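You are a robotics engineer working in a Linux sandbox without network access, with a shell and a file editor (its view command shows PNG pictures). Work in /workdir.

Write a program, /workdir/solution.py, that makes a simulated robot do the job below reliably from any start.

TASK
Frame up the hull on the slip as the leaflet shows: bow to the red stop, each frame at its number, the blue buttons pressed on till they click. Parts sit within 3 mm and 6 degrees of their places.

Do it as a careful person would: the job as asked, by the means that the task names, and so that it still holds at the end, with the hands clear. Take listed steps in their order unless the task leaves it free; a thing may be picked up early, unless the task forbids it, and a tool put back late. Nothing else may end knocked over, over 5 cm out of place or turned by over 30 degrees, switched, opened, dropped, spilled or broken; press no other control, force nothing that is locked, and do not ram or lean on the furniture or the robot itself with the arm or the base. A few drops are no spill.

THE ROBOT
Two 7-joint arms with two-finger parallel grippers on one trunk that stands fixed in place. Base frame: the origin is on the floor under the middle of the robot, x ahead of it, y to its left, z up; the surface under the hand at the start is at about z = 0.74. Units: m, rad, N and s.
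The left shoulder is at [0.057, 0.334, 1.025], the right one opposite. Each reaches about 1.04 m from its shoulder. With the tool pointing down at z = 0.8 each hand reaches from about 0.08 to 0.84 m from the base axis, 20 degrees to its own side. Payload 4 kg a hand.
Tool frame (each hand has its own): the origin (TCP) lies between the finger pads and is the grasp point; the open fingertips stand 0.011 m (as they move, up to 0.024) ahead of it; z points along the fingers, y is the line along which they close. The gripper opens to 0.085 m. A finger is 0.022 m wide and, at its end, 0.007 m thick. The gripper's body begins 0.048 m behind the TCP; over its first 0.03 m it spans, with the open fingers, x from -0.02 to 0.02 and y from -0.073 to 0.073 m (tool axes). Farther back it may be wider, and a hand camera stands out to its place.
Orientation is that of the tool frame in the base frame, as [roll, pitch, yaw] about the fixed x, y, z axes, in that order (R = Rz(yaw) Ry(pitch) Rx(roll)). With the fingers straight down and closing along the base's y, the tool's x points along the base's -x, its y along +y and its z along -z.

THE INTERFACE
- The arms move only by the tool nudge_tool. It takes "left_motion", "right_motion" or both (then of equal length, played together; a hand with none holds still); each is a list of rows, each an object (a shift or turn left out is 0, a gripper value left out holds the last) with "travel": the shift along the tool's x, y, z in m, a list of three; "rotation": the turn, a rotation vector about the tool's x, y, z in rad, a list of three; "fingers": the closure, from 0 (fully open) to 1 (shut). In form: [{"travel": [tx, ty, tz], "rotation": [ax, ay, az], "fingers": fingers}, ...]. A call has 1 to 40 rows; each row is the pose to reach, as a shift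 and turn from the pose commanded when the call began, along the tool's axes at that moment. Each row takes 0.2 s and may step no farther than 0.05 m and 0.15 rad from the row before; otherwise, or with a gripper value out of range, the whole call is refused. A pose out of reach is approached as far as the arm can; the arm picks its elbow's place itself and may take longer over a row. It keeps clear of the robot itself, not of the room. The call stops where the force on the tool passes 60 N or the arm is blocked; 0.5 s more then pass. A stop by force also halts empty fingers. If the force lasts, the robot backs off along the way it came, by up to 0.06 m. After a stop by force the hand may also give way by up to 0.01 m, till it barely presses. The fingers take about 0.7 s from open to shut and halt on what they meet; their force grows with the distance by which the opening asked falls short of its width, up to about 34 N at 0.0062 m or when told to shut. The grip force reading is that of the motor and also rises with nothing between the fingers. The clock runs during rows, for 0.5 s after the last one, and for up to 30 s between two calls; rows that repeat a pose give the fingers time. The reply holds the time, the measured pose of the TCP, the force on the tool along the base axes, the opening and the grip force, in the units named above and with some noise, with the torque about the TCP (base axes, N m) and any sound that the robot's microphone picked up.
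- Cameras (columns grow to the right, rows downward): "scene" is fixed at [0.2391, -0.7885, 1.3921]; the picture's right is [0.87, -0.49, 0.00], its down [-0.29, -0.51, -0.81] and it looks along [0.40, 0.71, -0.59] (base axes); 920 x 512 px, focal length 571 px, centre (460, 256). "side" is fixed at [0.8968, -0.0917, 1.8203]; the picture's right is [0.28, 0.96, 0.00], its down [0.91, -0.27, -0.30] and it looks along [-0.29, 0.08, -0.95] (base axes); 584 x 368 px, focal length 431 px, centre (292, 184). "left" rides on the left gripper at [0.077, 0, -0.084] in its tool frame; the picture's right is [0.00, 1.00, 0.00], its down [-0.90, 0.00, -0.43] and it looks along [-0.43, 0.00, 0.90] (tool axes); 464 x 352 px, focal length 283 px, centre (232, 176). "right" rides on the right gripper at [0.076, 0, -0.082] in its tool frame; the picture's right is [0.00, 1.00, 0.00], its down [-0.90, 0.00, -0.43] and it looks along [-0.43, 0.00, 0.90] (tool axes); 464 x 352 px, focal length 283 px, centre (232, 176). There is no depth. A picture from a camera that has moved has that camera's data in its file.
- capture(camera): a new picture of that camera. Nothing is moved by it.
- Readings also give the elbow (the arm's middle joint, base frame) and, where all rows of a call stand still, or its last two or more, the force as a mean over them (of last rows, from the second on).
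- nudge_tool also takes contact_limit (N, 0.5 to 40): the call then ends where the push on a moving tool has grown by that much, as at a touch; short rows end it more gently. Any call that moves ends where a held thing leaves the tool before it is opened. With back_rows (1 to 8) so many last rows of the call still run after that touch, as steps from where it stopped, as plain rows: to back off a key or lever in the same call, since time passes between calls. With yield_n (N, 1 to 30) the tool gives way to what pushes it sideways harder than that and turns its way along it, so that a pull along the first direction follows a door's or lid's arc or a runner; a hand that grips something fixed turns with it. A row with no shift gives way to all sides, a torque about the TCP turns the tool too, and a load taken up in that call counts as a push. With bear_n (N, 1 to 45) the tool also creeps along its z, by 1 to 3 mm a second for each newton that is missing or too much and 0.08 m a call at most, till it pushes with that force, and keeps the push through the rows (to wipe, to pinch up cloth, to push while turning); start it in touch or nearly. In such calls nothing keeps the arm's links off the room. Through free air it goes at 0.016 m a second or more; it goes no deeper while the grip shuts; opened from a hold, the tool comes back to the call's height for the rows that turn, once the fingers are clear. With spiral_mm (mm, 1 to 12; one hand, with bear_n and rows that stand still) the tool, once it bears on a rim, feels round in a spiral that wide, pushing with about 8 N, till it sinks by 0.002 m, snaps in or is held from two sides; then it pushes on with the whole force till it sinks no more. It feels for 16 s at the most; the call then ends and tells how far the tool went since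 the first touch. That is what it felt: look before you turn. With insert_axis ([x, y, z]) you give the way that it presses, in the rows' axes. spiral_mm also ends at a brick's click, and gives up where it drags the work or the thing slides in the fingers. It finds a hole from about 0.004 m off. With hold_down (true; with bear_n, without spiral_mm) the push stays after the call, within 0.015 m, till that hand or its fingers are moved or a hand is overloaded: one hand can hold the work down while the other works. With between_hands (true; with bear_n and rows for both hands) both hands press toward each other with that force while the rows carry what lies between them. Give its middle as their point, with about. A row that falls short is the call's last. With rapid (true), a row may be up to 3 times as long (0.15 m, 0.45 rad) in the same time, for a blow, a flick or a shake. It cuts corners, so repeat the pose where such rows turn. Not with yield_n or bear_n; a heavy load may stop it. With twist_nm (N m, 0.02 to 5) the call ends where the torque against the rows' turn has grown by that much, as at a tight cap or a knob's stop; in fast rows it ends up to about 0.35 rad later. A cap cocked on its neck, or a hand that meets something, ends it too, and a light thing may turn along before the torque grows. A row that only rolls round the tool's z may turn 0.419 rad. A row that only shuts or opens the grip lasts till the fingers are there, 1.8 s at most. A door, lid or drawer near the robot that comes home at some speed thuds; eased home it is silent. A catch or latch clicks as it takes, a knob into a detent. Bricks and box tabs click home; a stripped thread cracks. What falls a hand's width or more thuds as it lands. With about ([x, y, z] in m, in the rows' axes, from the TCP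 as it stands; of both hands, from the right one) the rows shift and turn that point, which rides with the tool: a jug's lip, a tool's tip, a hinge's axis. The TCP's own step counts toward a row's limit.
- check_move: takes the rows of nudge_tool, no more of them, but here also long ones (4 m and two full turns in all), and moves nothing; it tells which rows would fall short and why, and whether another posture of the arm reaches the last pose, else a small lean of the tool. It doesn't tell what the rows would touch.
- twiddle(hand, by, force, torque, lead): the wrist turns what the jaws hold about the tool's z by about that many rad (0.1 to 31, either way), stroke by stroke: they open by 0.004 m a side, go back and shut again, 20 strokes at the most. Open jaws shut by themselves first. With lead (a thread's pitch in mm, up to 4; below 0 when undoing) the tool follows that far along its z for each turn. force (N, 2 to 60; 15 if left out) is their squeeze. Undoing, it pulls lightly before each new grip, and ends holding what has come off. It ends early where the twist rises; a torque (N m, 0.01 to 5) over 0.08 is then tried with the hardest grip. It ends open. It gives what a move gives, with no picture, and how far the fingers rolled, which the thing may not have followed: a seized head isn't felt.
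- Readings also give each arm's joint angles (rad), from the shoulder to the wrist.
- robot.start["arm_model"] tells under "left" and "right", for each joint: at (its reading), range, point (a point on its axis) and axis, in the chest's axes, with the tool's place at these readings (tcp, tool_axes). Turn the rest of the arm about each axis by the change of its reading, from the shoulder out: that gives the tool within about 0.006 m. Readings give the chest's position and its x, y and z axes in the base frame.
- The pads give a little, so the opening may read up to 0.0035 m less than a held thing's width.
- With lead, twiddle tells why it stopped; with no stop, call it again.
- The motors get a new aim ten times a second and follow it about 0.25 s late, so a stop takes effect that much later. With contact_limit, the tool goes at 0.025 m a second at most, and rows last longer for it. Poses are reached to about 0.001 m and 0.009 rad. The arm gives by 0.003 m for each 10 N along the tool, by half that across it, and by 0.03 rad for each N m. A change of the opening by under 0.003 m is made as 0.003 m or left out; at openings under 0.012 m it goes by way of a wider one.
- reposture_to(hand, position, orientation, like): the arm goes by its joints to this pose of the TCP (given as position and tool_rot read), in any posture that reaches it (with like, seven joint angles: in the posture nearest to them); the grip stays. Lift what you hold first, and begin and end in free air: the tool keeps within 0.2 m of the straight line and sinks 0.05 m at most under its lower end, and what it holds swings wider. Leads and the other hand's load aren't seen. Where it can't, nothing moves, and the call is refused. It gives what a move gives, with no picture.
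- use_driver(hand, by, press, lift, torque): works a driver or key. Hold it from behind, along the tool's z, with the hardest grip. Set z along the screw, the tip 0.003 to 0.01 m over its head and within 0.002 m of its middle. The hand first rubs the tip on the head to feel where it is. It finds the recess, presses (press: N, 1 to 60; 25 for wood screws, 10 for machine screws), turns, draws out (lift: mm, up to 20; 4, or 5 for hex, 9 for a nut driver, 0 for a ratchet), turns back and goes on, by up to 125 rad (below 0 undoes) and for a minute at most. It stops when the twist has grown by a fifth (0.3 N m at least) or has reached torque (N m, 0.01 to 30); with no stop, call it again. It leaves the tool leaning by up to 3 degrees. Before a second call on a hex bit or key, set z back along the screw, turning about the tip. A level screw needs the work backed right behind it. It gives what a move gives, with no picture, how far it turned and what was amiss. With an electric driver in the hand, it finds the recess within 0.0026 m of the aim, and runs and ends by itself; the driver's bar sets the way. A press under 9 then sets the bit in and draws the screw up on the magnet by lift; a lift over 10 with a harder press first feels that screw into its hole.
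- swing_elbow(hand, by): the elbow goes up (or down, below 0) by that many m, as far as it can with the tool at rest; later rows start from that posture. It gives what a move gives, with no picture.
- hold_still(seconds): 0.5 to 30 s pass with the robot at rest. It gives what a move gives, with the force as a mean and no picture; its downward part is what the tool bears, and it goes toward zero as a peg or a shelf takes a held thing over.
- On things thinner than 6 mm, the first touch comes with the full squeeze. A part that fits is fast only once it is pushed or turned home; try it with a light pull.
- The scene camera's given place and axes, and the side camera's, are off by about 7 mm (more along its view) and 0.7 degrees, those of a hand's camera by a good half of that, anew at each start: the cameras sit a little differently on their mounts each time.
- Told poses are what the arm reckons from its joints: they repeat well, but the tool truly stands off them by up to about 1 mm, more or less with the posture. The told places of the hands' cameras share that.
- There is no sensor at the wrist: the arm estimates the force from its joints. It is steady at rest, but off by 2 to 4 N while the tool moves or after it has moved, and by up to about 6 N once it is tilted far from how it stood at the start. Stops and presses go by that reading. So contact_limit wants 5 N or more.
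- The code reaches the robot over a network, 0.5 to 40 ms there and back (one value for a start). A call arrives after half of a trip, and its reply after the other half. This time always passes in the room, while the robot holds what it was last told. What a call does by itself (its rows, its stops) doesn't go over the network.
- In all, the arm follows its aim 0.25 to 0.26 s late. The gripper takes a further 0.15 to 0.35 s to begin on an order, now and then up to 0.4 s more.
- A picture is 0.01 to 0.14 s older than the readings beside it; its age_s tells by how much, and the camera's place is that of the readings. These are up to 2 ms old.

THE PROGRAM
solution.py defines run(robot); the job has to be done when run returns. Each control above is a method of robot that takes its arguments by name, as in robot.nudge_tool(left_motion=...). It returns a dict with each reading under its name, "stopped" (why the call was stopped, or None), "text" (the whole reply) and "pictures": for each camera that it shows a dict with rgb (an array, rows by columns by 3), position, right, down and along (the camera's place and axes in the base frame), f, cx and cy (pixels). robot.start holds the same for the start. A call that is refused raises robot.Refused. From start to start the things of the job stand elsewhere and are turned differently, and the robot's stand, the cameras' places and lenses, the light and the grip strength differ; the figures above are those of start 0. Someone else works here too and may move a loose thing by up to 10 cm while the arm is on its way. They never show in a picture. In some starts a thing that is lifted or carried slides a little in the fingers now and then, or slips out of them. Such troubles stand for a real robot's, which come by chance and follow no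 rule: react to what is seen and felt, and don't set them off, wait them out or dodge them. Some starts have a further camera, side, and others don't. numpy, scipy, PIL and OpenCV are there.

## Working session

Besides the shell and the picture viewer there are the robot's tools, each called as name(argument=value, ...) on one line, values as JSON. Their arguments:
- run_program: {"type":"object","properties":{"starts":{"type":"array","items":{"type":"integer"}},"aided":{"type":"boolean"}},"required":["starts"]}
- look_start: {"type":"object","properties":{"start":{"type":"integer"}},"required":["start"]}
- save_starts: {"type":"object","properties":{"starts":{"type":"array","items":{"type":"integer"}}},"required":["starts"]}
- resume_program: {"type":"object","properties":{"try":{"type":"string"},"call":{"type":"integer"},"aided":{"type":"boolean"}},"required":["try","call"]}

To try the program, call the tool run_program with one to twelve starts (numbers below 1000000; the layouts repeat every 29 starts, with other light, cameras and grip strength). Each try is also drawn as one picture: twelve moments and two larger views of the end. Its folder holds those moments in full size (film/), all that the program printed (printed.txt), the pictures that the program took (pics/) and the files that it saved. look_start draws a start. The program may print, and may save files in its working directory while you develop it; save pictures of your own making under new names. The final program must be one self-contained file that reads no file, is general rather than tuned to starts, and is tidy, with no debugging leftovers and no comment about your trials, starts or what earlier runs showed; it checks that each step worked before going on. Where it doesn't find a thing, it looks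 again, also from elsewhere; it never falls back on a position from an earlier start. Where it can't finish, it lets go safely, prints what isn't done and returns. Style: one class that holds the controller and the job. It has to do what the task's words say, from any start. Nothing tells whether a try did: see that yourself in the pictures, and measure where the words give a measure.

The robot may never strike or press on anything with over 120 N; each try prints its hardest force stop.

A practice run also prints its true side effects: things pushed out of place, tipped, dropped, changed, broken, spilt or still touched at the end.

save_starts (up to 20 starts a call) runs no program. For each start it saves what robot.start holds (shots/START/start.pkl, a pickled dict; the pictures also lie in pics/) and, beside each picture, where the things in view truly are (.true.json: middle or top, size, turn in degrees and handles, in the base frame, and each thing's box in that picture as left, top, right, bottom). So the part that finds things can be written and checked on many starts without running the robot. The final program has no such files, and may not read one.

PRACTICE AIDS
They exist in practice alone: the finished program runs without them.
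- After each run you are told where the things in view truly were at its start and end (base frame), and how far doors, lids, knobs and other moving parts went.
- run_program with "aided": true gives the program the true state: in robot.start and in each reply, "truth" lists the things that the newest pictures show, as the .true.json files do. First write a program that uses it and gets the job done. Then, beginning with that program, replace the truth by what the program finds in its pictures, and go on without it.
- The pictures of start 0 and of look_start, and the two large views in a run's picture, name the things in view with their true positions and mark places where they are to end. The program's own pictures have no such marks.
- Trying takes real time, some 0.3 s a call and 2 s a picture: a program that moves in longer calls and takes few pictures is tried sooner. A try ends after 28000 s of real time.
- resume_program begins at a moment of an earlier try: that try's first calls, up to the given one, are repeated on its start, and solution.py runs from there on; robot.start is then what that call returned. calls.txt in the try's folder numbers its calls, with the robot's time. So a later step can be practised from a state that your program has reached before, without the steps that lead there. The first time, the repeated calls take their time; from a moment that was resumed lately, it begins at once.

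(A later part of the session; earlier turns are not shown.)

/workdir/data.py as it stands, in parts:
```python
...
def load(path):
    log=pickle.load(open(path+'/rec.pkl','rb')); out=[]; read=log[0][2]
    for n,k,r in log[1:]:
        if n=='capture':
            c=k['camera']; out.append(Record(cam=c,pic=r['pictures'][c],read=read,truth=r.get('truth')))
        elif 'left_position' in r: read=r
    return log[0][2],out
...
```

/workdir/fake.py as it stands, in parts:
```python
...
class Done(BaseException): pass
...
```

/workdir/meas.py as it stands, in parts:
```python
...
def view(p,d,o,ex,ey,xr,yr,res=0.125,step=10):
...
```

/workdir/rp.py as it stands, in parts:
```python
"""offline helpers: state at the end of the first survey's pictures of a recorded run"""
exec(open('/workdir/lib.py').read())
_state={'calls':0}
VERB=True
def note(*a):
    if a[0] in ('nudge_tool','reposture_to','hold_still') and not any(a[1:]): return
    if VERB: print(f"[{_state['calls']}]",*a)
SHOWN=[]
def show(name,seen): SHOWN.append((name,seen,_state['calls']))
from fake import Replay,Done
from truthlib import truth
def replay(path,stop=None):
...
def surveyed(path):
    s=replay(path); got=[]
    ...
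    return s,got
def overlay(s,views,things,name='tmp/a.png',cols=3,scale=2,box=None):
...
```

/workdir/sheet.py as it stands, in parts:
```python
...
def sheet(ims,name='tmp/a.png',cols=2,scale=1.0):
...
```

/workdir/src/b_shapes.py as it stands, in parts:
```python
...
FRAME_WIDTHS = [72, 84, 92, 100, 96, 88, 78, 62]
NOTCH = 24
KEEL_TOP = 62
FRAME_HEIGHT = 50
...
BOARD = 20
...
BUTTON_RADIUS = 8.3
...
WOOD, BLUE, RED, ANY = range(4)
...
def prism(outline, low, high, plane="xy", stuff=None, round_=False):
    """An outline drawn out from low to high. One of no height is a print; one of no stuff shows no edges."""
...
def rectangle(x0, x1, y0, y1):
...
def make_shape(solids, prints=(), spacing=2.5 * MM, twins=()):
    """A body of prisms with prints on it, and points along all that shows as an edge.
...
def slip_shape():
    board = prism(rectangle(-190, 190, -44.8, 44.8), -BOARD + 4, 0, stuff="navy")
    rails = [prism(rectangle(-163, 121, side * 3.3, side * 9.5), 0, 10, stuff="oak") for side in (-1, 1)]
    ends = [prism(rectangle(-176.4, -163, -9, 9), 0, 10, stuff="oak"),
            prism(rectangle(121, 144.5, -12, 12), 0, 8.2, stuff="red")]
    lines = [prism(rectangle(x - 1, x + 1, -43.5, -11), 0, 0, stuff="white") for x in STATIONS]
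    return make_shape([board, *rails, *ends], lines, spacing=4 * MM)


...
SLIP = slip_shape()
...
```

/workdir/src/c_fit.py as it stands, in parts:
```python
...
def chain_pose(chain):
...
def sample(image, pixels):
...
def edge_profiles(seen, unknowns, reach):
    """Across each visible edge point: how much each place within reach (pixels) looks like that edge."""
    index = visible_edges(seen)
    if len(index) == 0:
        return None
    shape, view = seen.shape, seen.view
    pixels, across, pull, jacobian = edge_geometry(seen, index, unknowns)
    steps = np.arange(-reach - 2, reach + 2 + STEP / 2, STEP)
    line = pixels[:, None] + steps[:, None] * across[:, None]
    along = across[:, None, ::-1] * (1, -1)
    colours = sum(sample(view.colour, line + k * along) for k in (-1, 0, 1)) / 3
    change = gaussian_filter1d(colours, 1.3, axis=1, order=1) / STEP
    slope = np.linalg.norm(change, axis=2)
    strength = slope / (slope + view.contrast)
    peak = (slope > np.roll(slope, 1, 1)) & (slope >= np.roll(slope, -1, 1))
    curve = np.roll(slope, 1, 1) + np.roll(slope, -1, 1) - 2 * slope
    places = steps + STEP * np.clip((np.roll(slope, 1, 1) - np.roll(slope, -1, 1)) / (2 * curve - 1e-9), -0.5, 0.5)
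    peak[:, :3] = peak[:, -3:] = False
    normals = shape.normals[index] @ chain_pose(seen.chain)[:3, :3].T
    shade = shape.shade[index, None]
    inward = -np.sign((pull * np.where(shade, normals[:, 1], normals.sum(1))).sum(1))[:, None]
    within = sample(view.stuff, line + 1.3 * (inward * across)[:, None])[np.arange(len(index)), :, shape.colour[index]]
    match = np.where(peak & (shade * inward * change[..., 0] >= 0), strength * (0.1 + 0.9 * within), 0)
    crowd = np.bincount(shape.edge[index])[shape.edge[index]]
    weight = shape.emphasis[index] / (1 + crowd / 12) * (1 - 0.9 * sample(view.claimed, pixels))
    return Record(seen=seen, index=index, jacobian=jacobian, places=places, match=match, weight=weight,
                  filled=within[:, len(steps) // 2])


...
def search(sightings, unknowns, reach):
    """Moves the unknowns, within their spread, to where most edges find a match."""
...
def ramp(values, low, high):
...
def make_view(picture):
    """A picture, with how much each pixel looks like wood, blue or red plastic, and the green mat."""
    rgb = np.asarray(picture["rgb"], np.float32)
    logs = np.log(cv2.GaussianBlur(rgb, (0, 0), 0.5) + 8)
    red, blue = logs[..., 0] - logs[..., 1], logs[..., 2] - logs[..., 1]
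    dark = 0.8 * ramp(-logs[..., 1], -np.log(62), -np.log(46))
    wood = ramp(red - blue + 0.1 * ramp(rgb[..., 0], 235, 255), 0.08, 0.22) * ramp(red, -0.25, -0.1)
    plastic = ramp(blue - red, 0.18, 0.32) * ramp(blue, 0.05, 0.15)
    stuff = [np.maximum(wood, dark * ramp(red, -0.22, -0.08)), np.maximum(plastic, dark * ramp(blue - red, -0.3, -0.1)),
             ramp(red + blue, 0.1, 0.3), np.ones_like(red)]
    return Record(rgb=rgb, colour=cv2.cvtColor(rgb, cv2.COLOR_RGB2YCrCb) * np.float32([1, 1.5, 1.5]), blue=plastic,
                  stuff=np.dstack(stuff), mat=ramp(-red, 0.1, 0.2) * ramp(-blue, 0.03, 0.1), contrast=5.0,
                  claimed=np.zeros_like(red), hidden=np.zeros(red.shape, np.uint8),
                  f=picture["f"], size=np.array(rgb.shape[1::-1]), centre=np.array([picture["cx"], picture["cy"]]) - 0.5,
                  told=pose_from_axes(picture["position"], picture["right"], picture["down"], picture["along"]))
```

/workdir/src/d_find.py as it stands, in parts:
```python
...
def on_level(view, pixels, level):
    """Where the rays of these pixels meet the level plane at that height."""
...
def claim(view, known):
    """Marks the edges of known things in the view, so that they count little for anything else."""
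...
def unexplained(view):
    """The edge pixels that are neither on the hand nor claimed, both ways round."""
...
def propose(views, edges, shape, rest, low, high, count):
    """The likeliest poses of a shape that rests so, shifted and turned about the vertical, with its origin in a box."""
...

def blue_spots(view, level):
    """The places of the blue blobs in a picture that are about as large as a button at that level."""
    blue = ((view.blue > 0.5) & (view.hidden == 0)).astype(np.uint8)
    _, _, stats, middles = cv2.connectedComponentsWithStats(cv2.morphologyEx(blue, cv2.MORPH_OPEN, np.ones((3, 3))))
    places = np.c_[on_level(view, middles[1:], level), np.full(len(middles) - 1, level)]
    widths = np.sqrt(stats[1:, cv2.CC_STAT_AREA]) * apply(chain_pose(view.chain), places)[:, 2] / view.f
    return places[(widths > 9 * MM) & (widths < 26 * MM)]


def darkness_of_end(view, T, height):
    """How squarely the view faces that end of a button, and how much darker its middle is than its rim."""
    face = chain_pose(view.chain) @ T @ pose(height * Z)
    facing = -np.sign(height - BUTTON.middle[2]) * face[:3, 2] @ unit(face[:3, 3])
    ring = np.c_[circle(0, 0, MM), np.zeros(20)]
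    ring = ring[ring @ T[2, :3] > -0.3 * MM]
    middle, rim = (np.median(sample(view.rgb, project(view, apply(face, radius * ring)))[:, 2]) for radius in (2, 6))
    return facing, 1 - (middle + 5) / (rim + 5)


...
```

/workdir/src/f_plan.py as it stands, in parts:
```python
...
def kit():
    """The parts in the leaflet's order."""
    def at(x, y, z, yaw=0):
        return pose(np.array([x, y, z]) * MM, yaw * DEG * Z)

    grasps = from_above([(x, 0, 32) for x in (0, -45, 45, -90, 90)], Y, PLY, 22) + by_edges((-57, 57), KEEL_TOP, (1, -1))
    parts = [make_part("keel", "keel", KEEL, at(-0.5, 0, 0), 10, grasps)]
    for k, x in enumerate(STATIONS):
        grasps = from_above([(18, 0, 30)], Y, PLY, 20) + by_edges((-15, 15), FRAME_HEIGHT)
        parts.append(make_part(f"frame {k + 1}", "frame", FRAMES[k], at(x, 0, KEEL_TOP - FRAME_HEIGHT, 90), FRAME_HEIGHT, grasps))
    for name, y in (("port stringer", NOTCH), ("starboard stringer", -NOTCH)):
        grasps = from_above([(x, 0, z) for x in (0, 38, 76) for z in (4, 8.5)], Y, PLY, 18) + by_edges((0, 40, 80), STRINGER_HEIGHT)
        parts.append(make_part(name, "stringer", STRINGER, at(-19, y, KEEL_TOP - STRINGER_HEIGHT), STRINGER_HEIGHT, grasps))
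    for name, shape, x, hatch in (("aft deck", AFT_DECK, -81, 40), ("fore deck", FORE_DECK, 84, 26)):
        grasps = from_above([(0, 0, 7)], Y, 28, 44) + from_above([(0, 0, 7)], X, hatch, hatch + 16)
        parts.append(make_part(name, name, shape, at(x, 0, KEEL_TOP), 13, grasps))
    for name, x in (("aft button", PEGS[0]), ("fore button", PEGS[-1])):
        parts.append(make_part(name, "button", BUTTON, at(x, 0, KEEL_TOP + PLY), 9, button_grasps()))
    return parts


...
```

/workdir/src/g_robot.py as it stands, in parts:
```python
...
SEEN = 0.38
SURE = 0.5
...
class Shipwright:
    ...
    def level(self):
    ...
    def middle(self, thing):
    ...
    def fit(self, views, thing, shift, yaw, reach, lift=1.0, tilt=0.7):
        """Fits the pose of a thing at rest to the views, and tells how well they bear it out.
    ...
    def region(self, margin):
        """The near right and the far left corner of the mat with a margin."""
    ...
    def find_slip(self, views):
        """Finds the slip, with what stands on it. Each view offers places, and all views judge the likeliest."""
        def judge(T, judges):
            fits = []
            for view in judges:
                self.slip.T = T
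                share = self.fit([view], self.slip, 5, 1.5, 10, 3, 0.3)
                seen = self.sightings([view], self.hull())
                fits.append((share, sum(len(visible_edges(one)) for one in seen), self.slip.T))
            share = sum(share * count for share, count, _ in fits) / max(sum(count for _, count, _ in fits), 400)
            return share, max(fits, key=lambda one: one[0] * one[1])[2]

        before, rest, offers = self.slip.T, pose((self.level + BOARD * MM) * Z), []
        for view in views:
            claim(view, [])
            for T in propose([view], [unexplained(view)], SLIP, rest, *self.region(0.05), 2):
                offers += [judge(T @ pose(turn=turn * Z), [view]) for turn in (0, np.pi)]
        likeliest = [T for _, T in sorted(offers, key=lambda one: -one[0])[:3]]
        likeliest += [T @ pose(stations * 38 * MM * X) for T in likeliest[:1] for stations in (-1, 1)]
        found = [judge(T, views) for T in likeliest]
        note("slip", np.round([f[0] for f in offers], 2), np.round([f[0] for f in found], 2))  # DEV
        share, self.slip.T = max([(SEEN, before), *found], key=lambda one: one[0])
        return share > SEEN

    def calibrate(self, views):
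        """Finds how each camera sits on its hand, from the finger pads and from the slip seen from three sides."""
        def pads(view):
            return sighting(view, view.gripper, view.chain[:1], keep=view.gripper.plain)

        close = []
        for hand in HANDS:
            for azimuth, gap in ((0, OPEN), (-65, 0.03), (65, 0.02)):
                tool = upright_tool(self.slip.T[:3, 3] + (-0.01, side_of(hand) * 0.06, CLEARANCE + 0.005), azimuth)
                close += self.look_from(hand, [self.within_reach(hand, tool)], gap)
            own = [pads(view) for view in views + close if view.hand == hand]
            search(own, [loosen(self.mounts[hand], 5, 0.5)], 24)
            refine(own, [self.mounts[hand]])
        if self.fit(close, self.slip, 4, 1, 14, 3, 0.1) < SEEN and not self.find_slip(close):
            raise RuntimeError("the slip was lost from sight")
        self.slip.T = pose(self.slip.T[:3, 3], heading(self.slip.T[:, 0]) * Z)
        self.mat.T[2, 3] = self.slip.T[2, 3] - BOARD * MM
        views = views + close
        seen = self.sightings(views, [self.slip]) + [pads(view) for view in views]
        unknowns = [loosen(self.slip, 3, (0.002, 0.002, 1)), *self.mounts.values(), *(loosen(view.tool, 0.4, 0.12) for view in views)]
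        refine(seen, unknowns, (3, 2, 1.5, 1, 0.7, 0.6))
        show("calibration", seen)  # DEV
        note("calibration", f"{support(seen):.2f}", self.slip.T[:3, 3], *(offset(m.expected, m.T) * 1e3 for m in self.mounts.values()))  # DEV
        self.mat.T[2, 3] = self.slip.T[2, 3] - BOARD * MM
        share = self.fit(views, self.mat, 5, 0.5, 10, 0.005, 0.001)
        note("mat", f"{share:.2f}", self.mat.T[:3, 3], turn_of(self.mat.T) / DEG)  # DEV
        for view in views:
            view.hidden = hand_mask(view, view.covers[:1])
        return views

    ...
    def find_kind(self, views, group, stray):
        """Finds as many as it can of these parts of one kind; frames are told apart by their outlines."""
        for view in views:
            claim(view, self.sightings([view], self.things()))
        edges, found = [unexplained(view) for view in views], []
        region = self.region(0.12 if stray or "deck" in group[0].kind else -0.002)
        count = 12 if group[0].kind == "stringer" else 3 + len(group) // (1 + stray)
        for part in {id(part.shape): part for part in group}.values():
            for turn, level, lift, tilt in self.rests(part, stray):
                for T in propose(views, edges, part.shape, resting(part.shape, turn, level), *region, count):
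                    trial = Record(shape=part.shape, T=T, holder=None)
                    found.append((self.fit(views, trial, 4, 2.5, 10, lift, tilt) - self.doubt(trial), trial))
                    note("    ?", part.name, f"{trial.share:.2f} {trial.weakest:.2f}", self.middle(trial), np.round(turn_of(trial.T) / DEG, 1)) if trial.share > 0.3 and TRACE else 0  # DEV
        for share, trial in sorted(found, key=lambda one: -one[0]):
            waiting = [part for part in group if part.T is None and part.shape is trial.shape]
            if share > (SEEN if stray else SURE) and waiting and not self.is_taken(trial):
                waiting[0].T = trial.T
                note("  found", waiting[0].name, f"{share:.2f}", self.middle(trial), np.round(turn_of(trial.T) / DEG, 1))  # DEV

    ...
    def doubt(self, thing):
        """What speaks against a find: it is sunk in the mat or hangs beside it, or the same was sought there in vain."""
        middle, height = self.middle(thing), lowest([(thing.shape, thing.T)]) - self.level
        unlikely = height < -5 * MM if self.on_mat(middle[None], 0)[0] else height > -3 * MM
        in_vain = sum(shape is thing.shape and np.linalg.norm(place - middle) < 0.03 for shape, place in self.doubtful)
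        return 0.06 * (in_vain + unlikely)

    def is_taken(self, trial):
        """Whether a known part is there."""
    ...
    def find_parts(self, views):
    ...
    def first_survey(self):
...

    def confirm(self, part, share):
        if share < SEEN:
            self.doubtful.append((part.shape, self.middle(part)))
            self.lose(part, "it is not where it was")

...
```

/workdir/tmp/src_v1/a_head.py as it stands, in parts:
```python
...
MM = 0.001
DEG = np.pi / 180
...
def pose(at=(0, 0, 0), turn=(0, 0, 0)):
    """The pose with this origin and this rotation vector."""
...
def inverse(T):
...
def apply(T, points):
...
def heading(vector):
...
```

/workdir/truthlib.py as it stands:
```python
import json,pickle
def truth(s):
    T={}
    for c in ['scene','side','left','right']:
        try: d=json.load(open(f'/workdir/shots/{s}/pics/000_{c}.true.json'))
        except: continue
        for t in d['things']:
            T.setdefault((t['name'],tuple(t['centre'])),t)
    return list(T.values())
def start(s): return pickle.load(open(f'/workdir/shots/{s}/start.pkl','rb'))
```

```bash
cd /workdir; echo "### 105"; sed -n '/seated fore deck/,$p' runs/017_start105/printed.txt | cut -c1-170 | head -32; echo "### 180";  sed -n '/===== frame 4/,$p' runs/017_start180/printed.txt | grep -vE "found (aft|fore|port|star|frame [5-8])"| cut -c1-170 | head -40; echo "### 145"; grep -vE "found (aft|fore|port|star|frame [2-8])" runs/017_start145/printed.txt | cut -c1-170 | head -42
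```

```text
### 105
[498] seated fore deck 0.83 0.5 mm 0.5 deg
[511] examine [ 0.21  0.12  0.32  0.32 -0.22] [ 0.301 -0.475  0.749] [ 0.998 -0.059 -0.001]
fit_in aft button: it is not where it was
[524] examine [ 0.16  0.06 -0.06  0.27 -0.09] [ 0.297 -0.45   0.749] [ 0.998 -0.063 -0.001]
fit_in aft button: it is not where it was
[545]   found aft button 3.0 [ 0.298 -0.45   0.752]
[545]   found fore button 2.0 [ 0.301 -0.475  0.752]
[556] examine [ 0.13 -0.1   0.31  0.31 -0.15] [ 0.297 -0.45   0.749] [ 0.998 -0.067  0.001]
fit_in aft button: it is not where it was
[569] examine [ 0.18  0.18  0.37  0.37 -0.15] [ 0.3   -0.475  0.749] [ 0.998 -0.063 -0.002]
fit_in aft button: it is not where it was
[590]   found aft button 3.0 [ 0.298 -0.449  0.752]
[590]   found fore button 2.0 [ 0.301 -0.475  0.752]
[601] examine [ 0.19  0.02 -0.08  0.32 -0.14] [ 0.297 -0.45   0.749] [ 0.998 -0.07  -0.001]
fit_in aft button: it is not where it was
[614] examine [ 0.14  0.1   0.27  0.26 -0.22] [ 0.301 -0.475  0.749] [ 0.998 -0.061 -0.   ]
fit_in aft button: it is not where it was
[635]   found aft button 3.0 [ 0.302 -0.472  0.752]
[635]   found fore button 3.0 [ 0.298 -0.449  0.752]
[646] examine [ 0.2   0.19 -0.12  0.36 -0.16] [ 0.3   -0.475  0.749] [ 0.997 -0.074  0.   ]
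fit_in aft button: it is not where it was
[659] examine [0.12 0.07 0.31 0.31 0.31] [ 0.297 -0.45   0.749] [ 0.998 -0.068 -0.001]
fit_in aft button: it is not where it was
[680]   found aft button 3.0 [ 0.301 -0.472  0.752]
[680]   found fore button 3.0 [ 0.298 -0.45   0.752]
[691] examine [ 0.21  0.15  0.37  0.37 -0.2 ] [ 0.301 -0.475  0.749] [ 0.998 -0.066  0.001]
fit_in aft button: it is not where it was
Not done: aft button, fore button
cpu 79 calls 693 left ['aft button', 'fore button']
                                                                                                                                                                          
### 180
[190] ===== frame 4 left cost 0.4 401.7
[201] close look frame 4 0.67 (0.67 0.62) [-0.1  1.2 -0.4  4.  -0.4  3. ]
[201] identify 4:0.67 5:0.55 6:0.51 7:0.49 8:0.41
[204] close look frame 4 0.65 (0.65 0.57) [-0.5  0.2 -0.7 10.7  4.  -1.9]
[208] pinched 0.004 [0.1, 0.0, 0.2] [ 0.3  0.4  0.1  7.8  0.2 -7.3]
[211] reposture_to stopped (left hand): the held thing left the tool; the commanded pose is now the measured one thud
fit_in frame 4: it slipped out of the fingers
[233]   found frame 4 0.74 [0.515 0.186 0.751] [89.2  2.3  3.5]
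fit_in frame 4: it is not where it was
[253]   found frame 4 0.67 [0.515 0.186 0.751] [88.4  2.8  3.2]
fit_in frame 4: it is not where it was
[273]   found frame 4 0.59 [0.515 0.186 0.752] [89.1  2.6  3.4]
fit_in frame 4: it is not where it was
[293]   found frame 4 0.59 [0.516 0.186 0.751] [89.8  2.6  3.4]
fit_in frame 4: it is not where it was
[313]   found frame 4 0.56 [ 0.619 -0.188  0.771] [ -0.2  -0.4 173.6]
fit_in frame 4: it is not where it was
[333]   found frame 4 0.51 [0.515 0.186 0.752] [89.3  3.   3.3]
fit_in frame 4: it is not where it was
[353]   found frame 4 0.47 [ 0.618 -0.188  0.764] [ -0.8  -0.4 173.3]
fit_in frame 4: it is not where it was
[373]   found frame 4 0.40 [0.515 0.186 0.751] [89.6  2.3  3.5]
fit_in frame 4: it is not where it was
Not done: frame 4, frame 5, frame 6, frame 7, frame 8, port stringer, starboard stringer, aft deck, fore deck, aft button, fore button
cpu 172 calls 374 left ['frame 4', 'frame 5', 'frame 6', 'frame 7', 'frame 8', 'port stringer', 'starboard stringer', 'aft deck', 'fore deck', 'aft button', 'fore button'
                                                                                                                                                                          
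### 145
[20] slip [ 0.05  0.77  0.39  0.11  0.04  0.16 -0.06 -0.01  0.2   0.38  0.59  0.28  0.44 -0.08 -0.17  0.16 -0.15 -0.11 -0.05 -0.18 -0.22 -0.28 -0.06 -0.09] [0.74 0.55 0.4
[44] calibration 0.75 [0.658 0.063 0.768] [-0.95  -0.489 -6.142  2.221 -6.436 -2.977] [ 2.248  2.723  0.988  1.001 -0.254 10.098]
[44] mat 0.71 [0.565 0.015 0.748] [-0.    -0.     0.047]
[44]   found keel 0.52 [0.529 0.012 0.786] [ -0.2   0.1 -89.9]
[44]   found frame 1 0.51 [0.503 0.364 0.774] [ 0.3 -0.3  0.1]
[44] ===== keel left cost 0.0 122.0
[55] close look keel 0.57 (0.57 0.56) [-0.3 -0.6 -0.1  0.4  1.  -0.7]
[58] close look keel 0.51 (0.51 0.49) [ 0.6  0.2  0.7 -1.6 -3.7  1.4]
[61] pinched 0.0042 [0.9, 0.1, 2.5] [ 0.3  0.1 -0.6  3.3 -1.4 -5.2]
[69] observe keel hull 0.77 part 0.62 0.70 slip [-0.1 -0.  -0.1 -0.5] part [-0.5  0.  -0.8  2.   4.6  1.8] keel 
[71] aimed [-0.3  0.3 13.5] [ 3.5 -1.2  2.4]
[72] nudge_tool stopped in row 9 (left hand): the force on the tool changed by as much as was asked; the commanded pose now lies on the row's line, as far along as the to
[72] lowered [ 0.3 -1.2  4.1] [-0.2, -0.2, 1.6]
[74] observe keel hull 0.75 part 0.60 0.66 slip [ 0.4  0.   0.2 -2.2] part [-1.  -0.2  0.4 -6.9 33.2 -0.4] keel 
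[77] observe keel hull 0.77 part 0.62 0.70 slip [-0.3 -0.1 -0.3  0.7] part [-0.2 -0.2 -0.3 -2.8  1.3  1.4] keel 
[81] aimed [-0.1  0.4 14.1] [-4.1  2.3 -2.4]
[82] lowered [-0.2 -0.9  4.3] [-1.0, 1.3, 8.2]
[84] observe keel hull 0.75 part 0.55 0.68 slip [ 0.1  0.1  0.5 -0.3] part [-1.2 -0.1  0.3 -0.  35.4  0.7] keel 
[87] observe keel hull 0.76 part 0.59 0.70 slip [ 0.  -0.  -0.1  1.9] part [  1.1   0.2  -0.1   6.2 -32.1   1. ] keel 
[93] aimed [-0.2  1.1 13.8] [ 6.  -1.  -0.1]
[94] lowered [ 0.4 -0.5  0.2] [-1.1, 1.8, 4.5]
[99] observe keel hull 0.76 part 0.60 0.69 slip [-0.3 -0.4 -0.1 -0.5] part [ 0.1  0.4  0.3  6.  -0.9  0.4] keel 
[99] seated keel 0.69 1.3 mm 0.4 deg
[100] ===== frame 1 left cost 0.4 225.5
[111] close look frame 1 0.38 (0.38 0.29) [ 0.1  0.1  0.1  7.5 -7.5  4.4]
fit_in frame 1: it is not where it was
[131]   found frame 1 0.61 [0.581 0.019 0.773] [10.2 11.1 93.1]
[131] ===== frame 1 left cost 2.0 290.3
[138] close look frame 1 -0.38 (0.09 -0.27) [-4.3 -0.   3.7  7.4 35.3  0.6]
fit_in frame 1: it is not where it was
[186]   found frame 1 0.55 [0.582 0.019 0.776] [10.8 10.8 92.7]
[186] ===== frame 1 left cost 1.8 485.9
[193] close look frame 1 -0.46 (0.01 -0.28) [ -1.4  -1.1   1.3 -25.5  -9.9  -5.6]
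fit_in frame 1: it is not where it was
[213]   found frame 1 0.54 [0.582 0.022 0.777] [10.5 10.5 93.3]
[213] ===== frame 1 left cost 2.3 580.3
[220] close look frame 1 -0.52 (0.02 -0.34) [  3.2  -0.1   1.7  -8.9 -49.3  -0.8]
fit_in frame 1: it is not where it was
[268]   found frame 1 0.39 [0.502 0.364 0.773] [0.3 0.1 0.3]
[268] ===== frame 1 left cost 0.4 777.6
[278] close look frame 1 0.40 (0.40 0.30) [ 0.2 -0.1  0.1 -6.3  2.2 -1. ]
[278] identify 1:0.40 2:-0.39 3:-0.41 4:-0.31 5:-0.42 6:-0.38 7:-0.27 8:0.33
```

```bash
cd /workdir && ls runs/017_start145 | head -20; python - <<'EOF'
import cv2,numpy as np
ims=[cv2.imread(f) for f in ['runs/017_start145/fit_0111_close.jpg','runs/017_start105/fit_0511_examine.jpg','runs/017_start105/fit_0524_examine.jpg']]
w=max(i.shape[1] for i in ims); cv2.imwrite('tmp/a.png',np.vstack([np.pad(i,((0,0),(0,w-i.shape[1]),(0,0))) for i in ims]))
EOF
```

```text
calls.txt
film
film.png
fit_0055_close.jpg
fit_0058_close.jpg
fit_0069_observe.jpg
fit_0074_observe.jpg
fit_0077_observe.jpg
fit_0084_observe.jpg
fit_0087_observe.jpg
fit_0099_observe.jpg
fit_0111_close.jpg
fit_0138_close.jpg
fit_0193_close.jpg
fit_0220_close.jpg
fit_0278_close.jpg
fit_0281_close.jpg
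pics
printed.txt
rec.pkl
```

View /workdir/tmp/a.png

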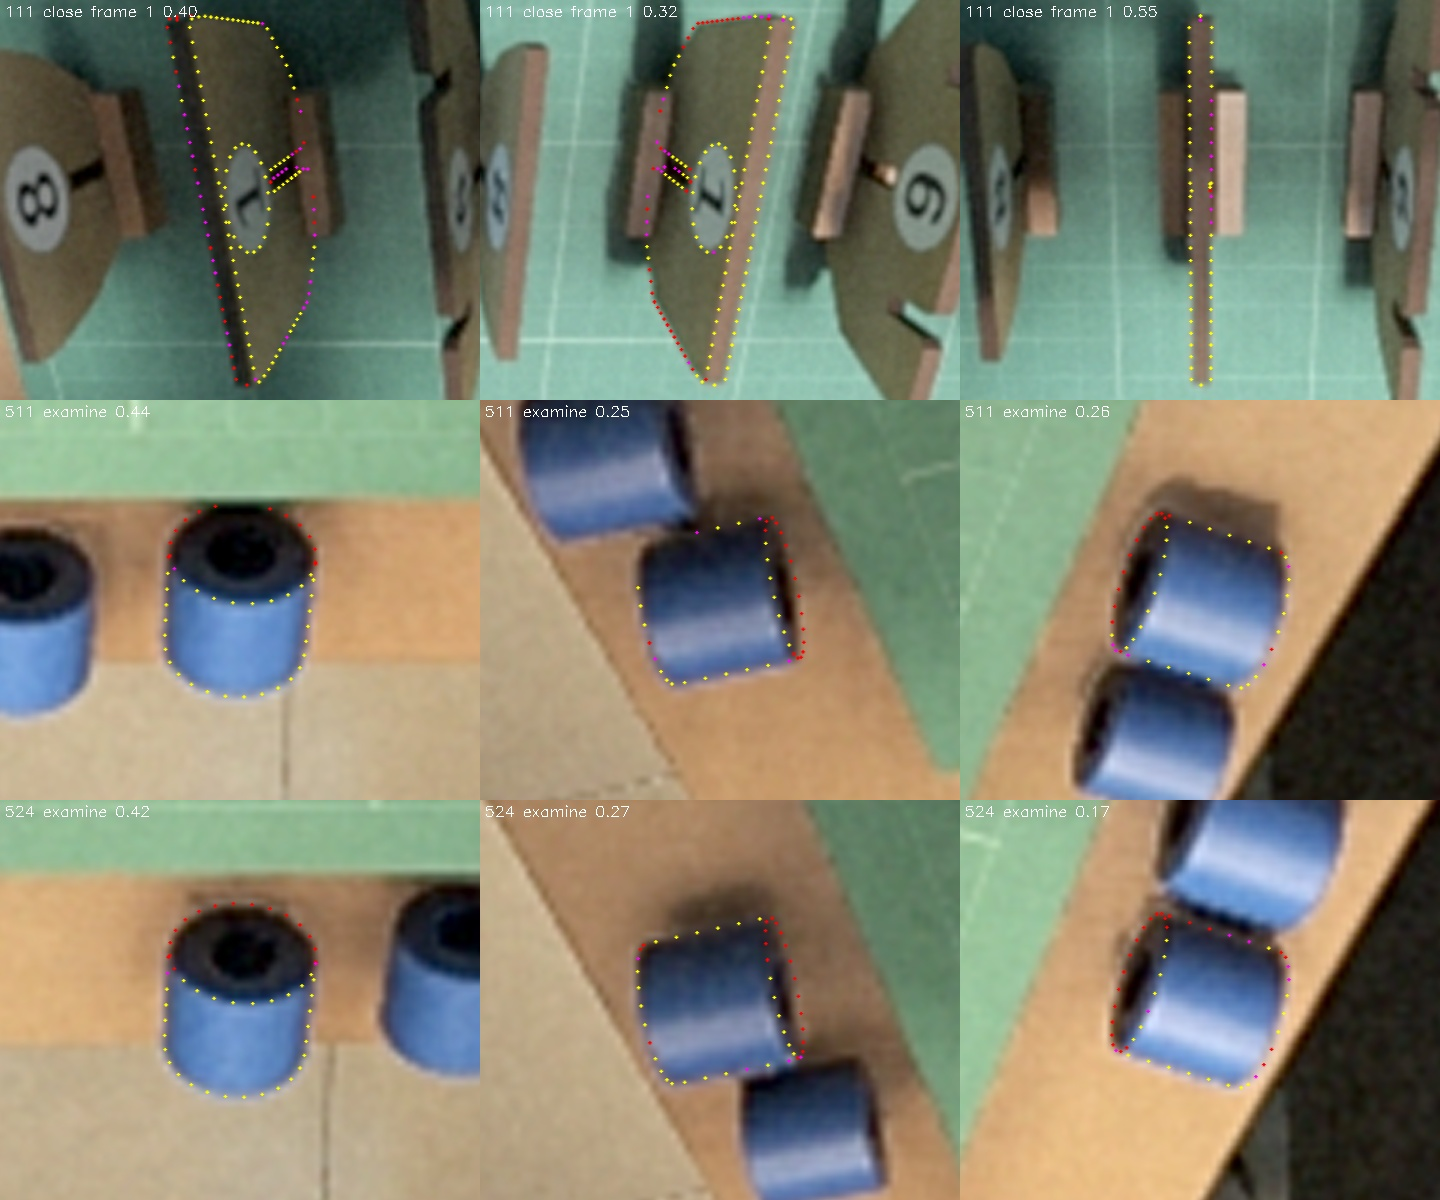

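```bash
cd /workdir && python - <<'EOF'
p='src/c_fit.py'; s=open(p).read()
s=s.replace('''    within = sample(view.stuff, line + 1.3 * (inward * across)[:, None])[np.arange(len(index)), :, shape.colour[index]]
''','''    within = np.maximum(*(sample(view.stuff, line + depth * (inward * across)[:, None]) for depth in (1.3, 2.7)))
    within = within[np.arange(len(index)), :, shape.colour[index]]
''')
s=s.replace("dark = 0.8 * ramp(-logs[..., 1], -np.log(62), -np.log(46))","dark = 0.8 * ramp(-logs[..., 1], -np.log(72), -np.log(52))")
s=s.replace("dark * ramp(blue - red, -0.3, -0.1)","dark * ramp(blue - red, -0.55, -0.3)")
open(p,'w').write(s)
p='src/f_plan.py'; s=open(p).read()
s=s.replace("at(-0.5, 0, 0), 10","at(0.1, 0, 0), 10")
open(p,'w').write(s)
EOF
cat > t15.py <<'EOF'
exec(open('rp.py').read())
import re
L=[]
def note(*a):
    if a[0]=='  found': L.append(a)
    if a[0]=='slip': L.append(('slip','slip',np.sort(a[2])[::-1][:2]))
for r in sys.argv[1:]:
    L.clear(); t=time.time(); s,views=surveyed('runs/'+r); s.find_parts(views)
    tr=truth(int(re.search(r'start(\d+)',r).group(1))%29); out=[]
    for p in s.parts:
        if p.T is None: out.append('MISSING '+p.name); continue
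        m=s.middle(p); k=min(tr,key=lambda t:np.linalg.norm(np.array(t['centre'])-m))
        if np.linalg.norm(np.array(k['centre'])-m)>0.008 or not (p.kind in k['name'] or 'deck' in k['name']): out.append(f"OFF {p.name} {m}")
        if p.kind=='frame' and k['name']=='hull frame' and round(max(k['size'][:2])*1000)!=FRAME_WIDTHS[int(p.name[-1])-1]: out.append('WRONG '+p.name)
    print(r,f'{time.time()-t:.0f}s',L[0][2],*(f"{k}:{min([float(a[2]) for a in L if k in a[1]],default=0):.2f}" for k in ('keel','deck','frame','stringer')),out,flush=True)
    pickle.dump((s.slip.T,s.mat.T,s.bare,[p.T for p in s.parts],[m.T for m in s.mounts.values()]),open('tmp/state_%s.pkl'%r,'wb'))
EOF
export OMP_NUM_THREADS=1 OPENBLAS_NUM_THREADS=1; (python t15.py 012_start{27,7,18,9,3} 017_start{145,105} > tmp/o1.txt 2>&1 &) ; python t15.py 011_start8 013_start{5,22} 014_start{114,151,38} 017_start{180,67} > tmp/o2.txt 2>&1; sleep 3; cat tmp/o1.txt tmp/o2.txt | cut -c1-220; ls runs/017_start180/pics | sed -n '60,75p'
```

```text
012_start27 23s [0.78 0.56] keel:0.64 deck:0.56 frame:0.69 stringer:0.62 ['OFF starboard stringer [0.362 0.024 0.754]']
012_start7 25s [0.78 0.55] keel:0.70 deck:0.75 frame:0.71 stringer:0.70 []
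012_start18 23s [0.72 0.46] keel:0.66 deck:0.71 frame:0.70 stringer:0.68 []
012_start9 31s [0.73 0.48] keel:0.58 deck:0.78 frame:0.58 stringer:0.61 []
012_start3 22s [0.74 0.51] keel:0.62 deck:0.66 frame:0.61 stringer:0.68 []
017_start145 23s [0.74 0.55] keel:0.65 deck:0.73 frame:0.61 stringer:0.69 []
017_start105 23s [0.78 0.58] keel:0.71 deck:0.73 frame:0.69 stringer:0.70 []
011_start8 24s [0.73 0.51] keel:0.62 deck:0.74 frame:0.63 stringer:0.65 []
013_start5 24s [0.77 0.63] keel:0.64 deck:0.68 frame:0.64 stringer:0.69 []
013_start22 23s [0.78 0.63] keel:0.70 deck:0.77 frame:0.65 stringer:0.70 []
014_start114 23s [0.75 0.59] keel:0.62 deck:0.71 frame:0.61 stringer:0.58 ['OFF starboard stringer [0.362 0.023 0.753]']
014_start151 24s [0.79 0.54] keel:0.68 deck:0.72 frame:0.69 stringer:0.74 []
014_start38 30s [0.74 0.52] keel:0.61 deck:0.78 frame:0.59 stringer:0.64 []
017_start180 23s [0.73 0.55] keel:0.68 deck:0.69 frame:0.65 stringer:0.66 []
017_start67 30s [0.45 0.42] keel:0.68 deck:0.83 frame:0.66 stringer:0.70 []
121_left.png
124_left.json
124_left.png
128_left.json
128_left.png
139_left.json
139_left.png
140_right.json
140_right.png
148_left.json
148_left.png
149_right.json
149_right.png
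156_left.json
156_left.png
159_left.json
```

```bash
cd /workdir && head -3 runs/017_start67/printed.txt | cut -c1-250; head -1 runs/014_start38/printed.txt; python - <<'EOF'
exec(open('rp.py').read())
VERB=True
s=replay('runs/017_start67')
old=s.find_slip
def fs(views):
    r=old(views); print(s.slip.T[:3,3],heading(s.slip.T[:,0])/DEG); 
    overlay(s,views,[s.slip],cols=3,scale=1); raise Done()
s.find_slip=fs
try: s.first_survey()
except Done: pass
EOF
```

```text
[20] slip [ 0.23  0.6   0.17 -0.03  0.   -0.05 -0.01  0.08  0.29  0.    0.24  0.42  0.16 -0.    0.77  0.07  0.13  0.12  0.02 -0.02  0.08  0.3   0.25  0.02] [0.54 0.43 0.42 0.81 0.42]
[44] calibration 0.79 [0.613 0.086 0.768] [ 1.227 -1.988  2.547 -6.612  0.457  8.426] [ 2.33  -0.304  1.679 -4.165 -2.103 -1.966]
[44] mat 0.74 [0.514 0.065 0.748] [-0.     0.     0.034]
[20] slip [ 0.48  0.    0.28  0.25  0.19  0.08  0.1   0.06  0.25  0.07  0.32  0.7   0.2   0.19  0.06  0.17  0.13  0.07 -0.24 -0.06  0.07  0.19 -0.09  0.03] [0.74 0.51 0.16 0.45 0.52]
[20] slip [ 0.23  0.6   0.17 -0.04  0.02 -0.05  0.    0.1   0.3   0.04  0.24  0.42  0.17 -0.01  0.04  0.12  0.13  0.12  0.02 -0.02  0.09  0.3   0.25  0.03] [0.42 0.42 0.32 0.38 0.45]
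[0.616 0.051 0.77 ] 90.52069228519163
```

View /workdir/tmp/a.png

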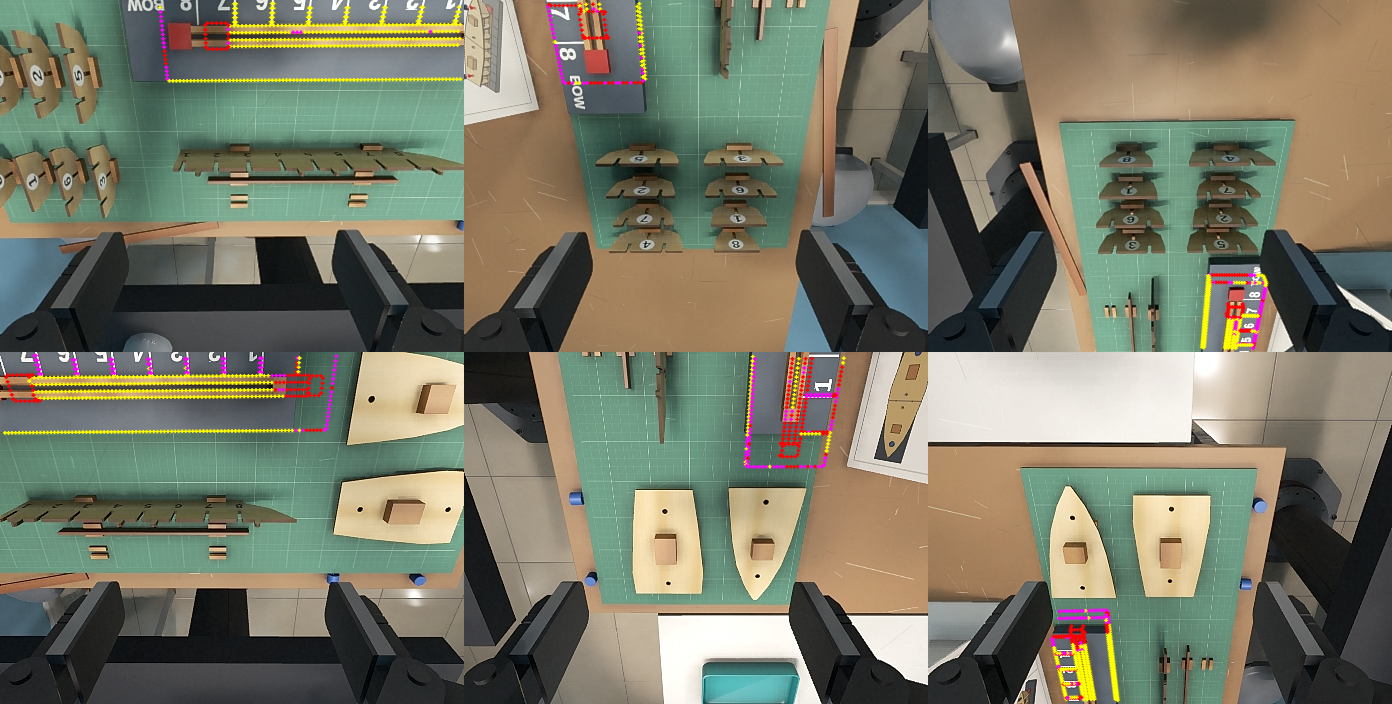

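```bash
cd /workdir && python - <<'EOF'
p='src/b_shapes.py'; s=open(p).read()
s=s.replace('''    return make_shape([board, *rails, *ends], lines, spacing=4 * MM)
''','''    shape = make_shape([board, *rails, *ends], lines, spacing=4 * MM)
    shape.emphasis[(np.abs(shape.tangents[:, 1]) > 0.5) & (shape.shade == 0) | (shape.colour == RED)] = 2.5
    return shape
''').replace("prism(rectangle(121, 144.5, -12, 12), 0, 8.2, stuff=\"red\")","prism(rectangle(121, 144.5, -12, 12), 0, 8.2, stuff=\"red\")")
s=s.replace("NOTCH = 24\n","STOP = np.array([133, 0, 8]) * MM\nNOTCH = 24\n")
open(p,'w').write(s)
p='src/d_find.py'; s=open(p).read()
a=s.index('def blue_spots('); b=s.index('def darkness_of_end(')
s=s[:a]+'''def blobs(view, colour, level, width):
    """The places of the blobs in a view's map of a colour that are about that wide at that level."""
    mask = ((colour > 0.5) & (view.hidden == 0)).astype(np.uint8)
    _, _, stats, middles = cv2.connectedComponentsWithStats(cv2.morphologyEx(mask, cv2.MORPH_OPEN, np.ones((3, 3))))
    places = np.c_[on_level(view, middles[1:], level), np.full(len(middles) - 1, level)]
    widths = np.sqrt(stats[1:, cv2.CC_STAT_AREA]) * apply(chain_pose(view.chain), places)[:, 2] / view.f
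    return places[(widths > 0.55 * width) & (widths < 1.6 * width)]


def blue_spots(view, level):
    return blobs(view, view.blue, level, 2 * BUTTON_RADIUS * MM)


'''+s[b:]
open(p,'w').write(s)
p='src/g_robot.py'; s=open(p).read()
a=s.index('        before, rest, offers = self.slip.T'); b=s.index('        note("slip", np.round')
s=s[:a]+'''        before, level, offers = self.slip.T, self.level + BOARD * MM, []
        stops = np.vstack([blobs(view, view.stuff[..., RED], level + STOP[2], 0.024) for view in views])
        for view in views:
            claim(view, [])
            for T, turn in itertools.product(propose([view], [unexplained(view)], SLIP, pose(level * Z), *self.region(0.05), 2), (0, np.pi)):
                T = T @ pose(turn=turn * Z)
                off = apply(inverse(T), stops) - STOP
                off = off[(np.abs(off) < (0.15, 0.015, 0.01)).all(1)]
                offers.append(judge(T @ pose(np.median(off, axis=0) * X) if len(off) else T, [view]))
        found = [judge(T, views) for _, T in sorted(offers, key=lambda one: -one[0])[:4]]
'''+s[b:]
s=s.replace('''            if share > (SEEN if stray else SURE) and waiting and not self.is_taken(trial):''','''            if (share > SEEN if stray else share > SURE and not self.doubt(trial)) and waiting and not self.is_taken(trial):''')
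s=s.replace('''    def confirm(self, part, share):
        if share < SEEN:''','''    def confirm(self, part, share):
        if share < 0.8 * SEEN:''')
s=s.replace('''        if self.fit(close, self.slip, 4, 1, 14, 3, 0.1) < SEEN and not self.find_slip(close):''','''        if self.fit(close, self.slip, 4, 1, 14, 3, 0.1) < SURE and not self.find_slip(close):''')
open(p,'w').write(s)
EOF
sed -i "s/L.append(('slip','slip',np.sort(a\[2\])\[::-1\]\[:2\]))/L.append(('slip','slip',np.r_[np.sort(a[1])[::-1][:6],a[2]]))/" t15.py
export OMP_NUM_THREADS=1 OPENBLAS_NUM_THREADS=1; (python t15.py 012_start{27,18,9} 017_start145 > tmp/o1.txt 2>&1 &) ; python t15.py 014_start{114,38} 017_start67 013_start5 > tmp/o2.txt 2>&1; sleep 3; cat tmp/o1.txt tmp/o2.txt | cut -c1-220; python sheet.py 3 1 $(ls runs/017_start180/pics/*.png | awk -F/ '$4>"212"' | head -6)
```

```text
012_start27 28s [0.8  0.8  0.78 0.78 0.77 0.77 0.71 0.71 0.77 0.77] keel:0.63 deck:0.56 frame:0.68 stringer:0.61 ['OFF starboard stringer [0.362 0.024 0.753]']
012_start18 29s [0.81 0.79 0.7  0.18 0.16 0.11 0.7  0.64 0.51 0.12] keel:0.65 deck:0.71 frame:0.70 stringer:0.67 []
012_start9 33s [0.72 0.72 0.7  0.25 0.25 0.24 0.7  0.7  0.7  0.17] keel:0.58 deck:0.78 frame:0.58 stringer:0.61 []
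017_start145 25s [0.79 0.74 0.74 0.66 0.65 0.18 0.72 0.72 0.72 0.72] keel:0.65 deck:0.73 frame:0.61 stringer:0.68 []
014_start114 27s [0.84 0.84 0.69 0.69 0.67 0.32 0.74 0.74 0.74 0.74] keel:0.61 deck:0.71 frame:0.61 stringer:0.57 ['OFF starboard stringer [0.362 0.023 0.753]']
014_start38 33s [0.76 0.72 0.72 0.72 0.31 0.28 0.72 0.72 0.72 0.72] keel:0.61 deck:0.78 frame:0.59 stringer:0.62 []
017_start67 32s [0.81 0.81 0.8  0.77 0.26 0.21 0.79 0.79 0.79 0.78] keel:0.67 deck:0.81 frame:0.66 stringer:0.69 []
013_start5 28s [0.82 0.73 0.24 0.16 0.1  0.08 0.76 0.76 0.08 0.13] keel:0.64 deck:0.67 frame:0.61 stringer:0.70 []
```

View /workdir/tmp/a.png

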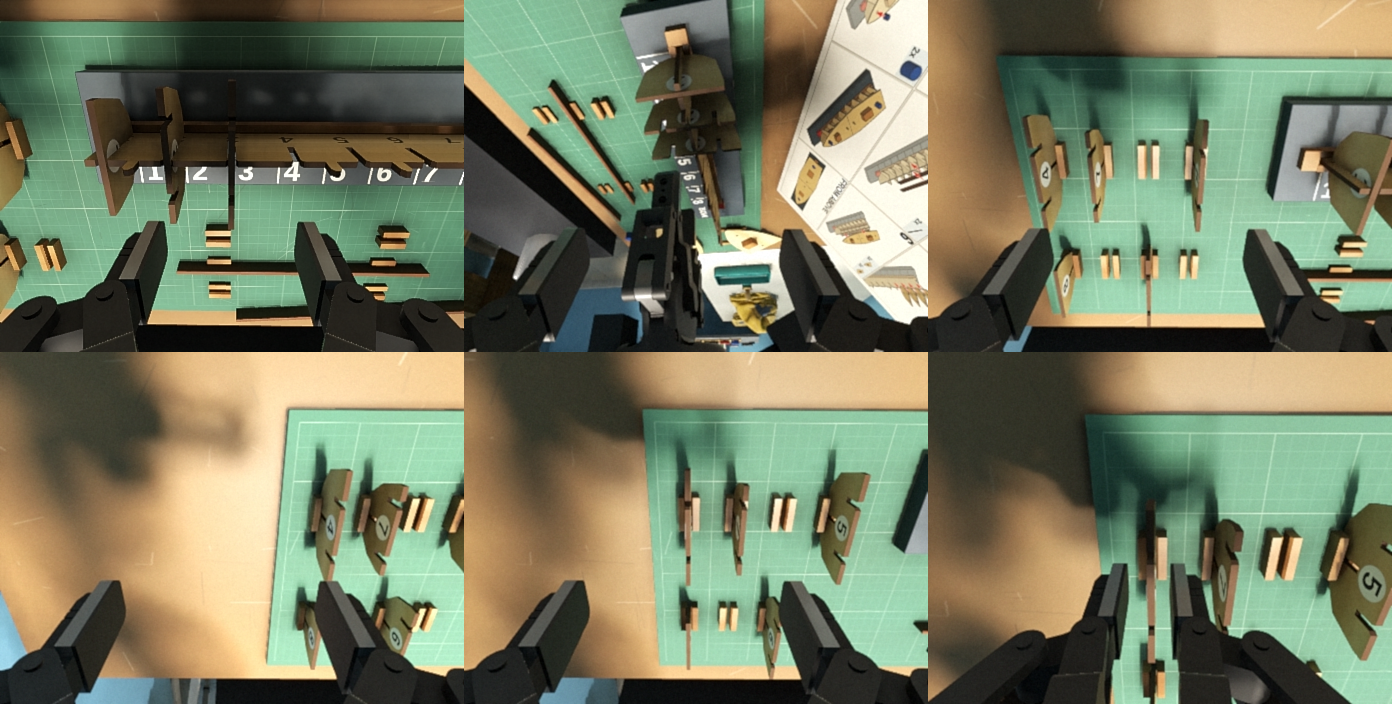

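```bash
cd /workdir && sed -i 's/unlikely = height < -5 \* MM if self.on_mat(middle\[None\], 0)\[0\] else height > -3 \* MM/unlikely = height < -3.5 * MM if self.on_mat(middle[None], 0)[0] else height > -5.5 * MM/' src/g_robot.py && ls runs/017_start180/pics/*.png | wc -l; python sheet.py 3 1 $(ls runs/017_start180/pics/2[12]*.png runs/017_start180/pics/23[0-3]*.png | head -6)
```

```text
103
```

View /workdir/tmp/a.png

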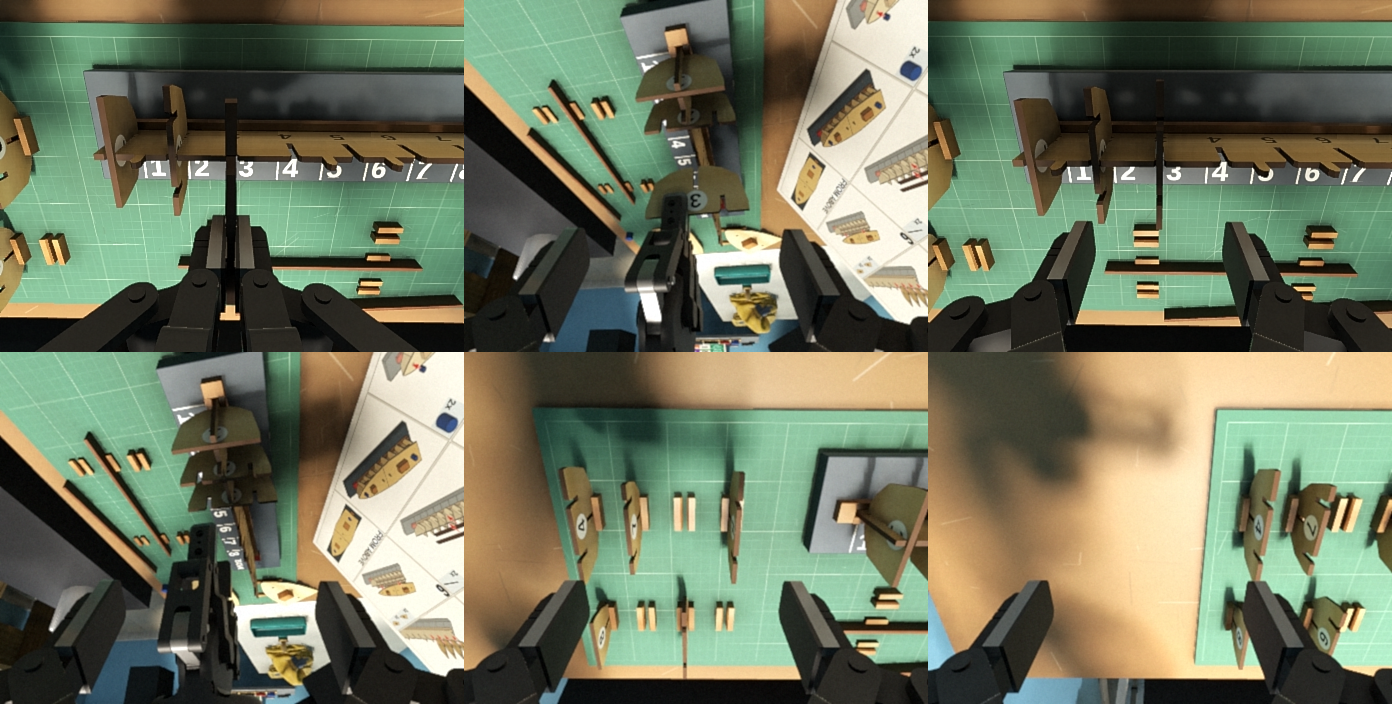

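```bash
cd /workdir && cat > rpics.py <<'EOF'
import pickle,sys,cv2,numpy as np
from sheet import sheet
log=pickle.load(open(f'runs/{sys.argv[1]}/rec.pkl','rb')); a=int(sys.argv[2]); n=int(sys.argv[3]); k=float(sys.argv[4]) if len(sys.argv)>4 else 1
ims=[]
for i,(name,kw,r) in enumerate(log):
    if i>=a and name=='capture' and len(ims)<n:
        im=cv2.imdecode(r['pictures'][kw['camera']]['rgb'],1)[...,::-1]; im=cv2.resize((255*(im/255)**0.8).astype('u1'),None,fx=k,fy=k,interpolation=cv2.INTER_CUBIC)
        cv2.putText(im,f"{i} {kw['camera']}",(4,16),0,0.5,(255,255,255),1); ims.append(im)
sheet(ims,'tmp/a.png',3 if k<1.4 else 2)
EOF
python rpics.py 017_start180 212 3
```

```text
(no output)
```

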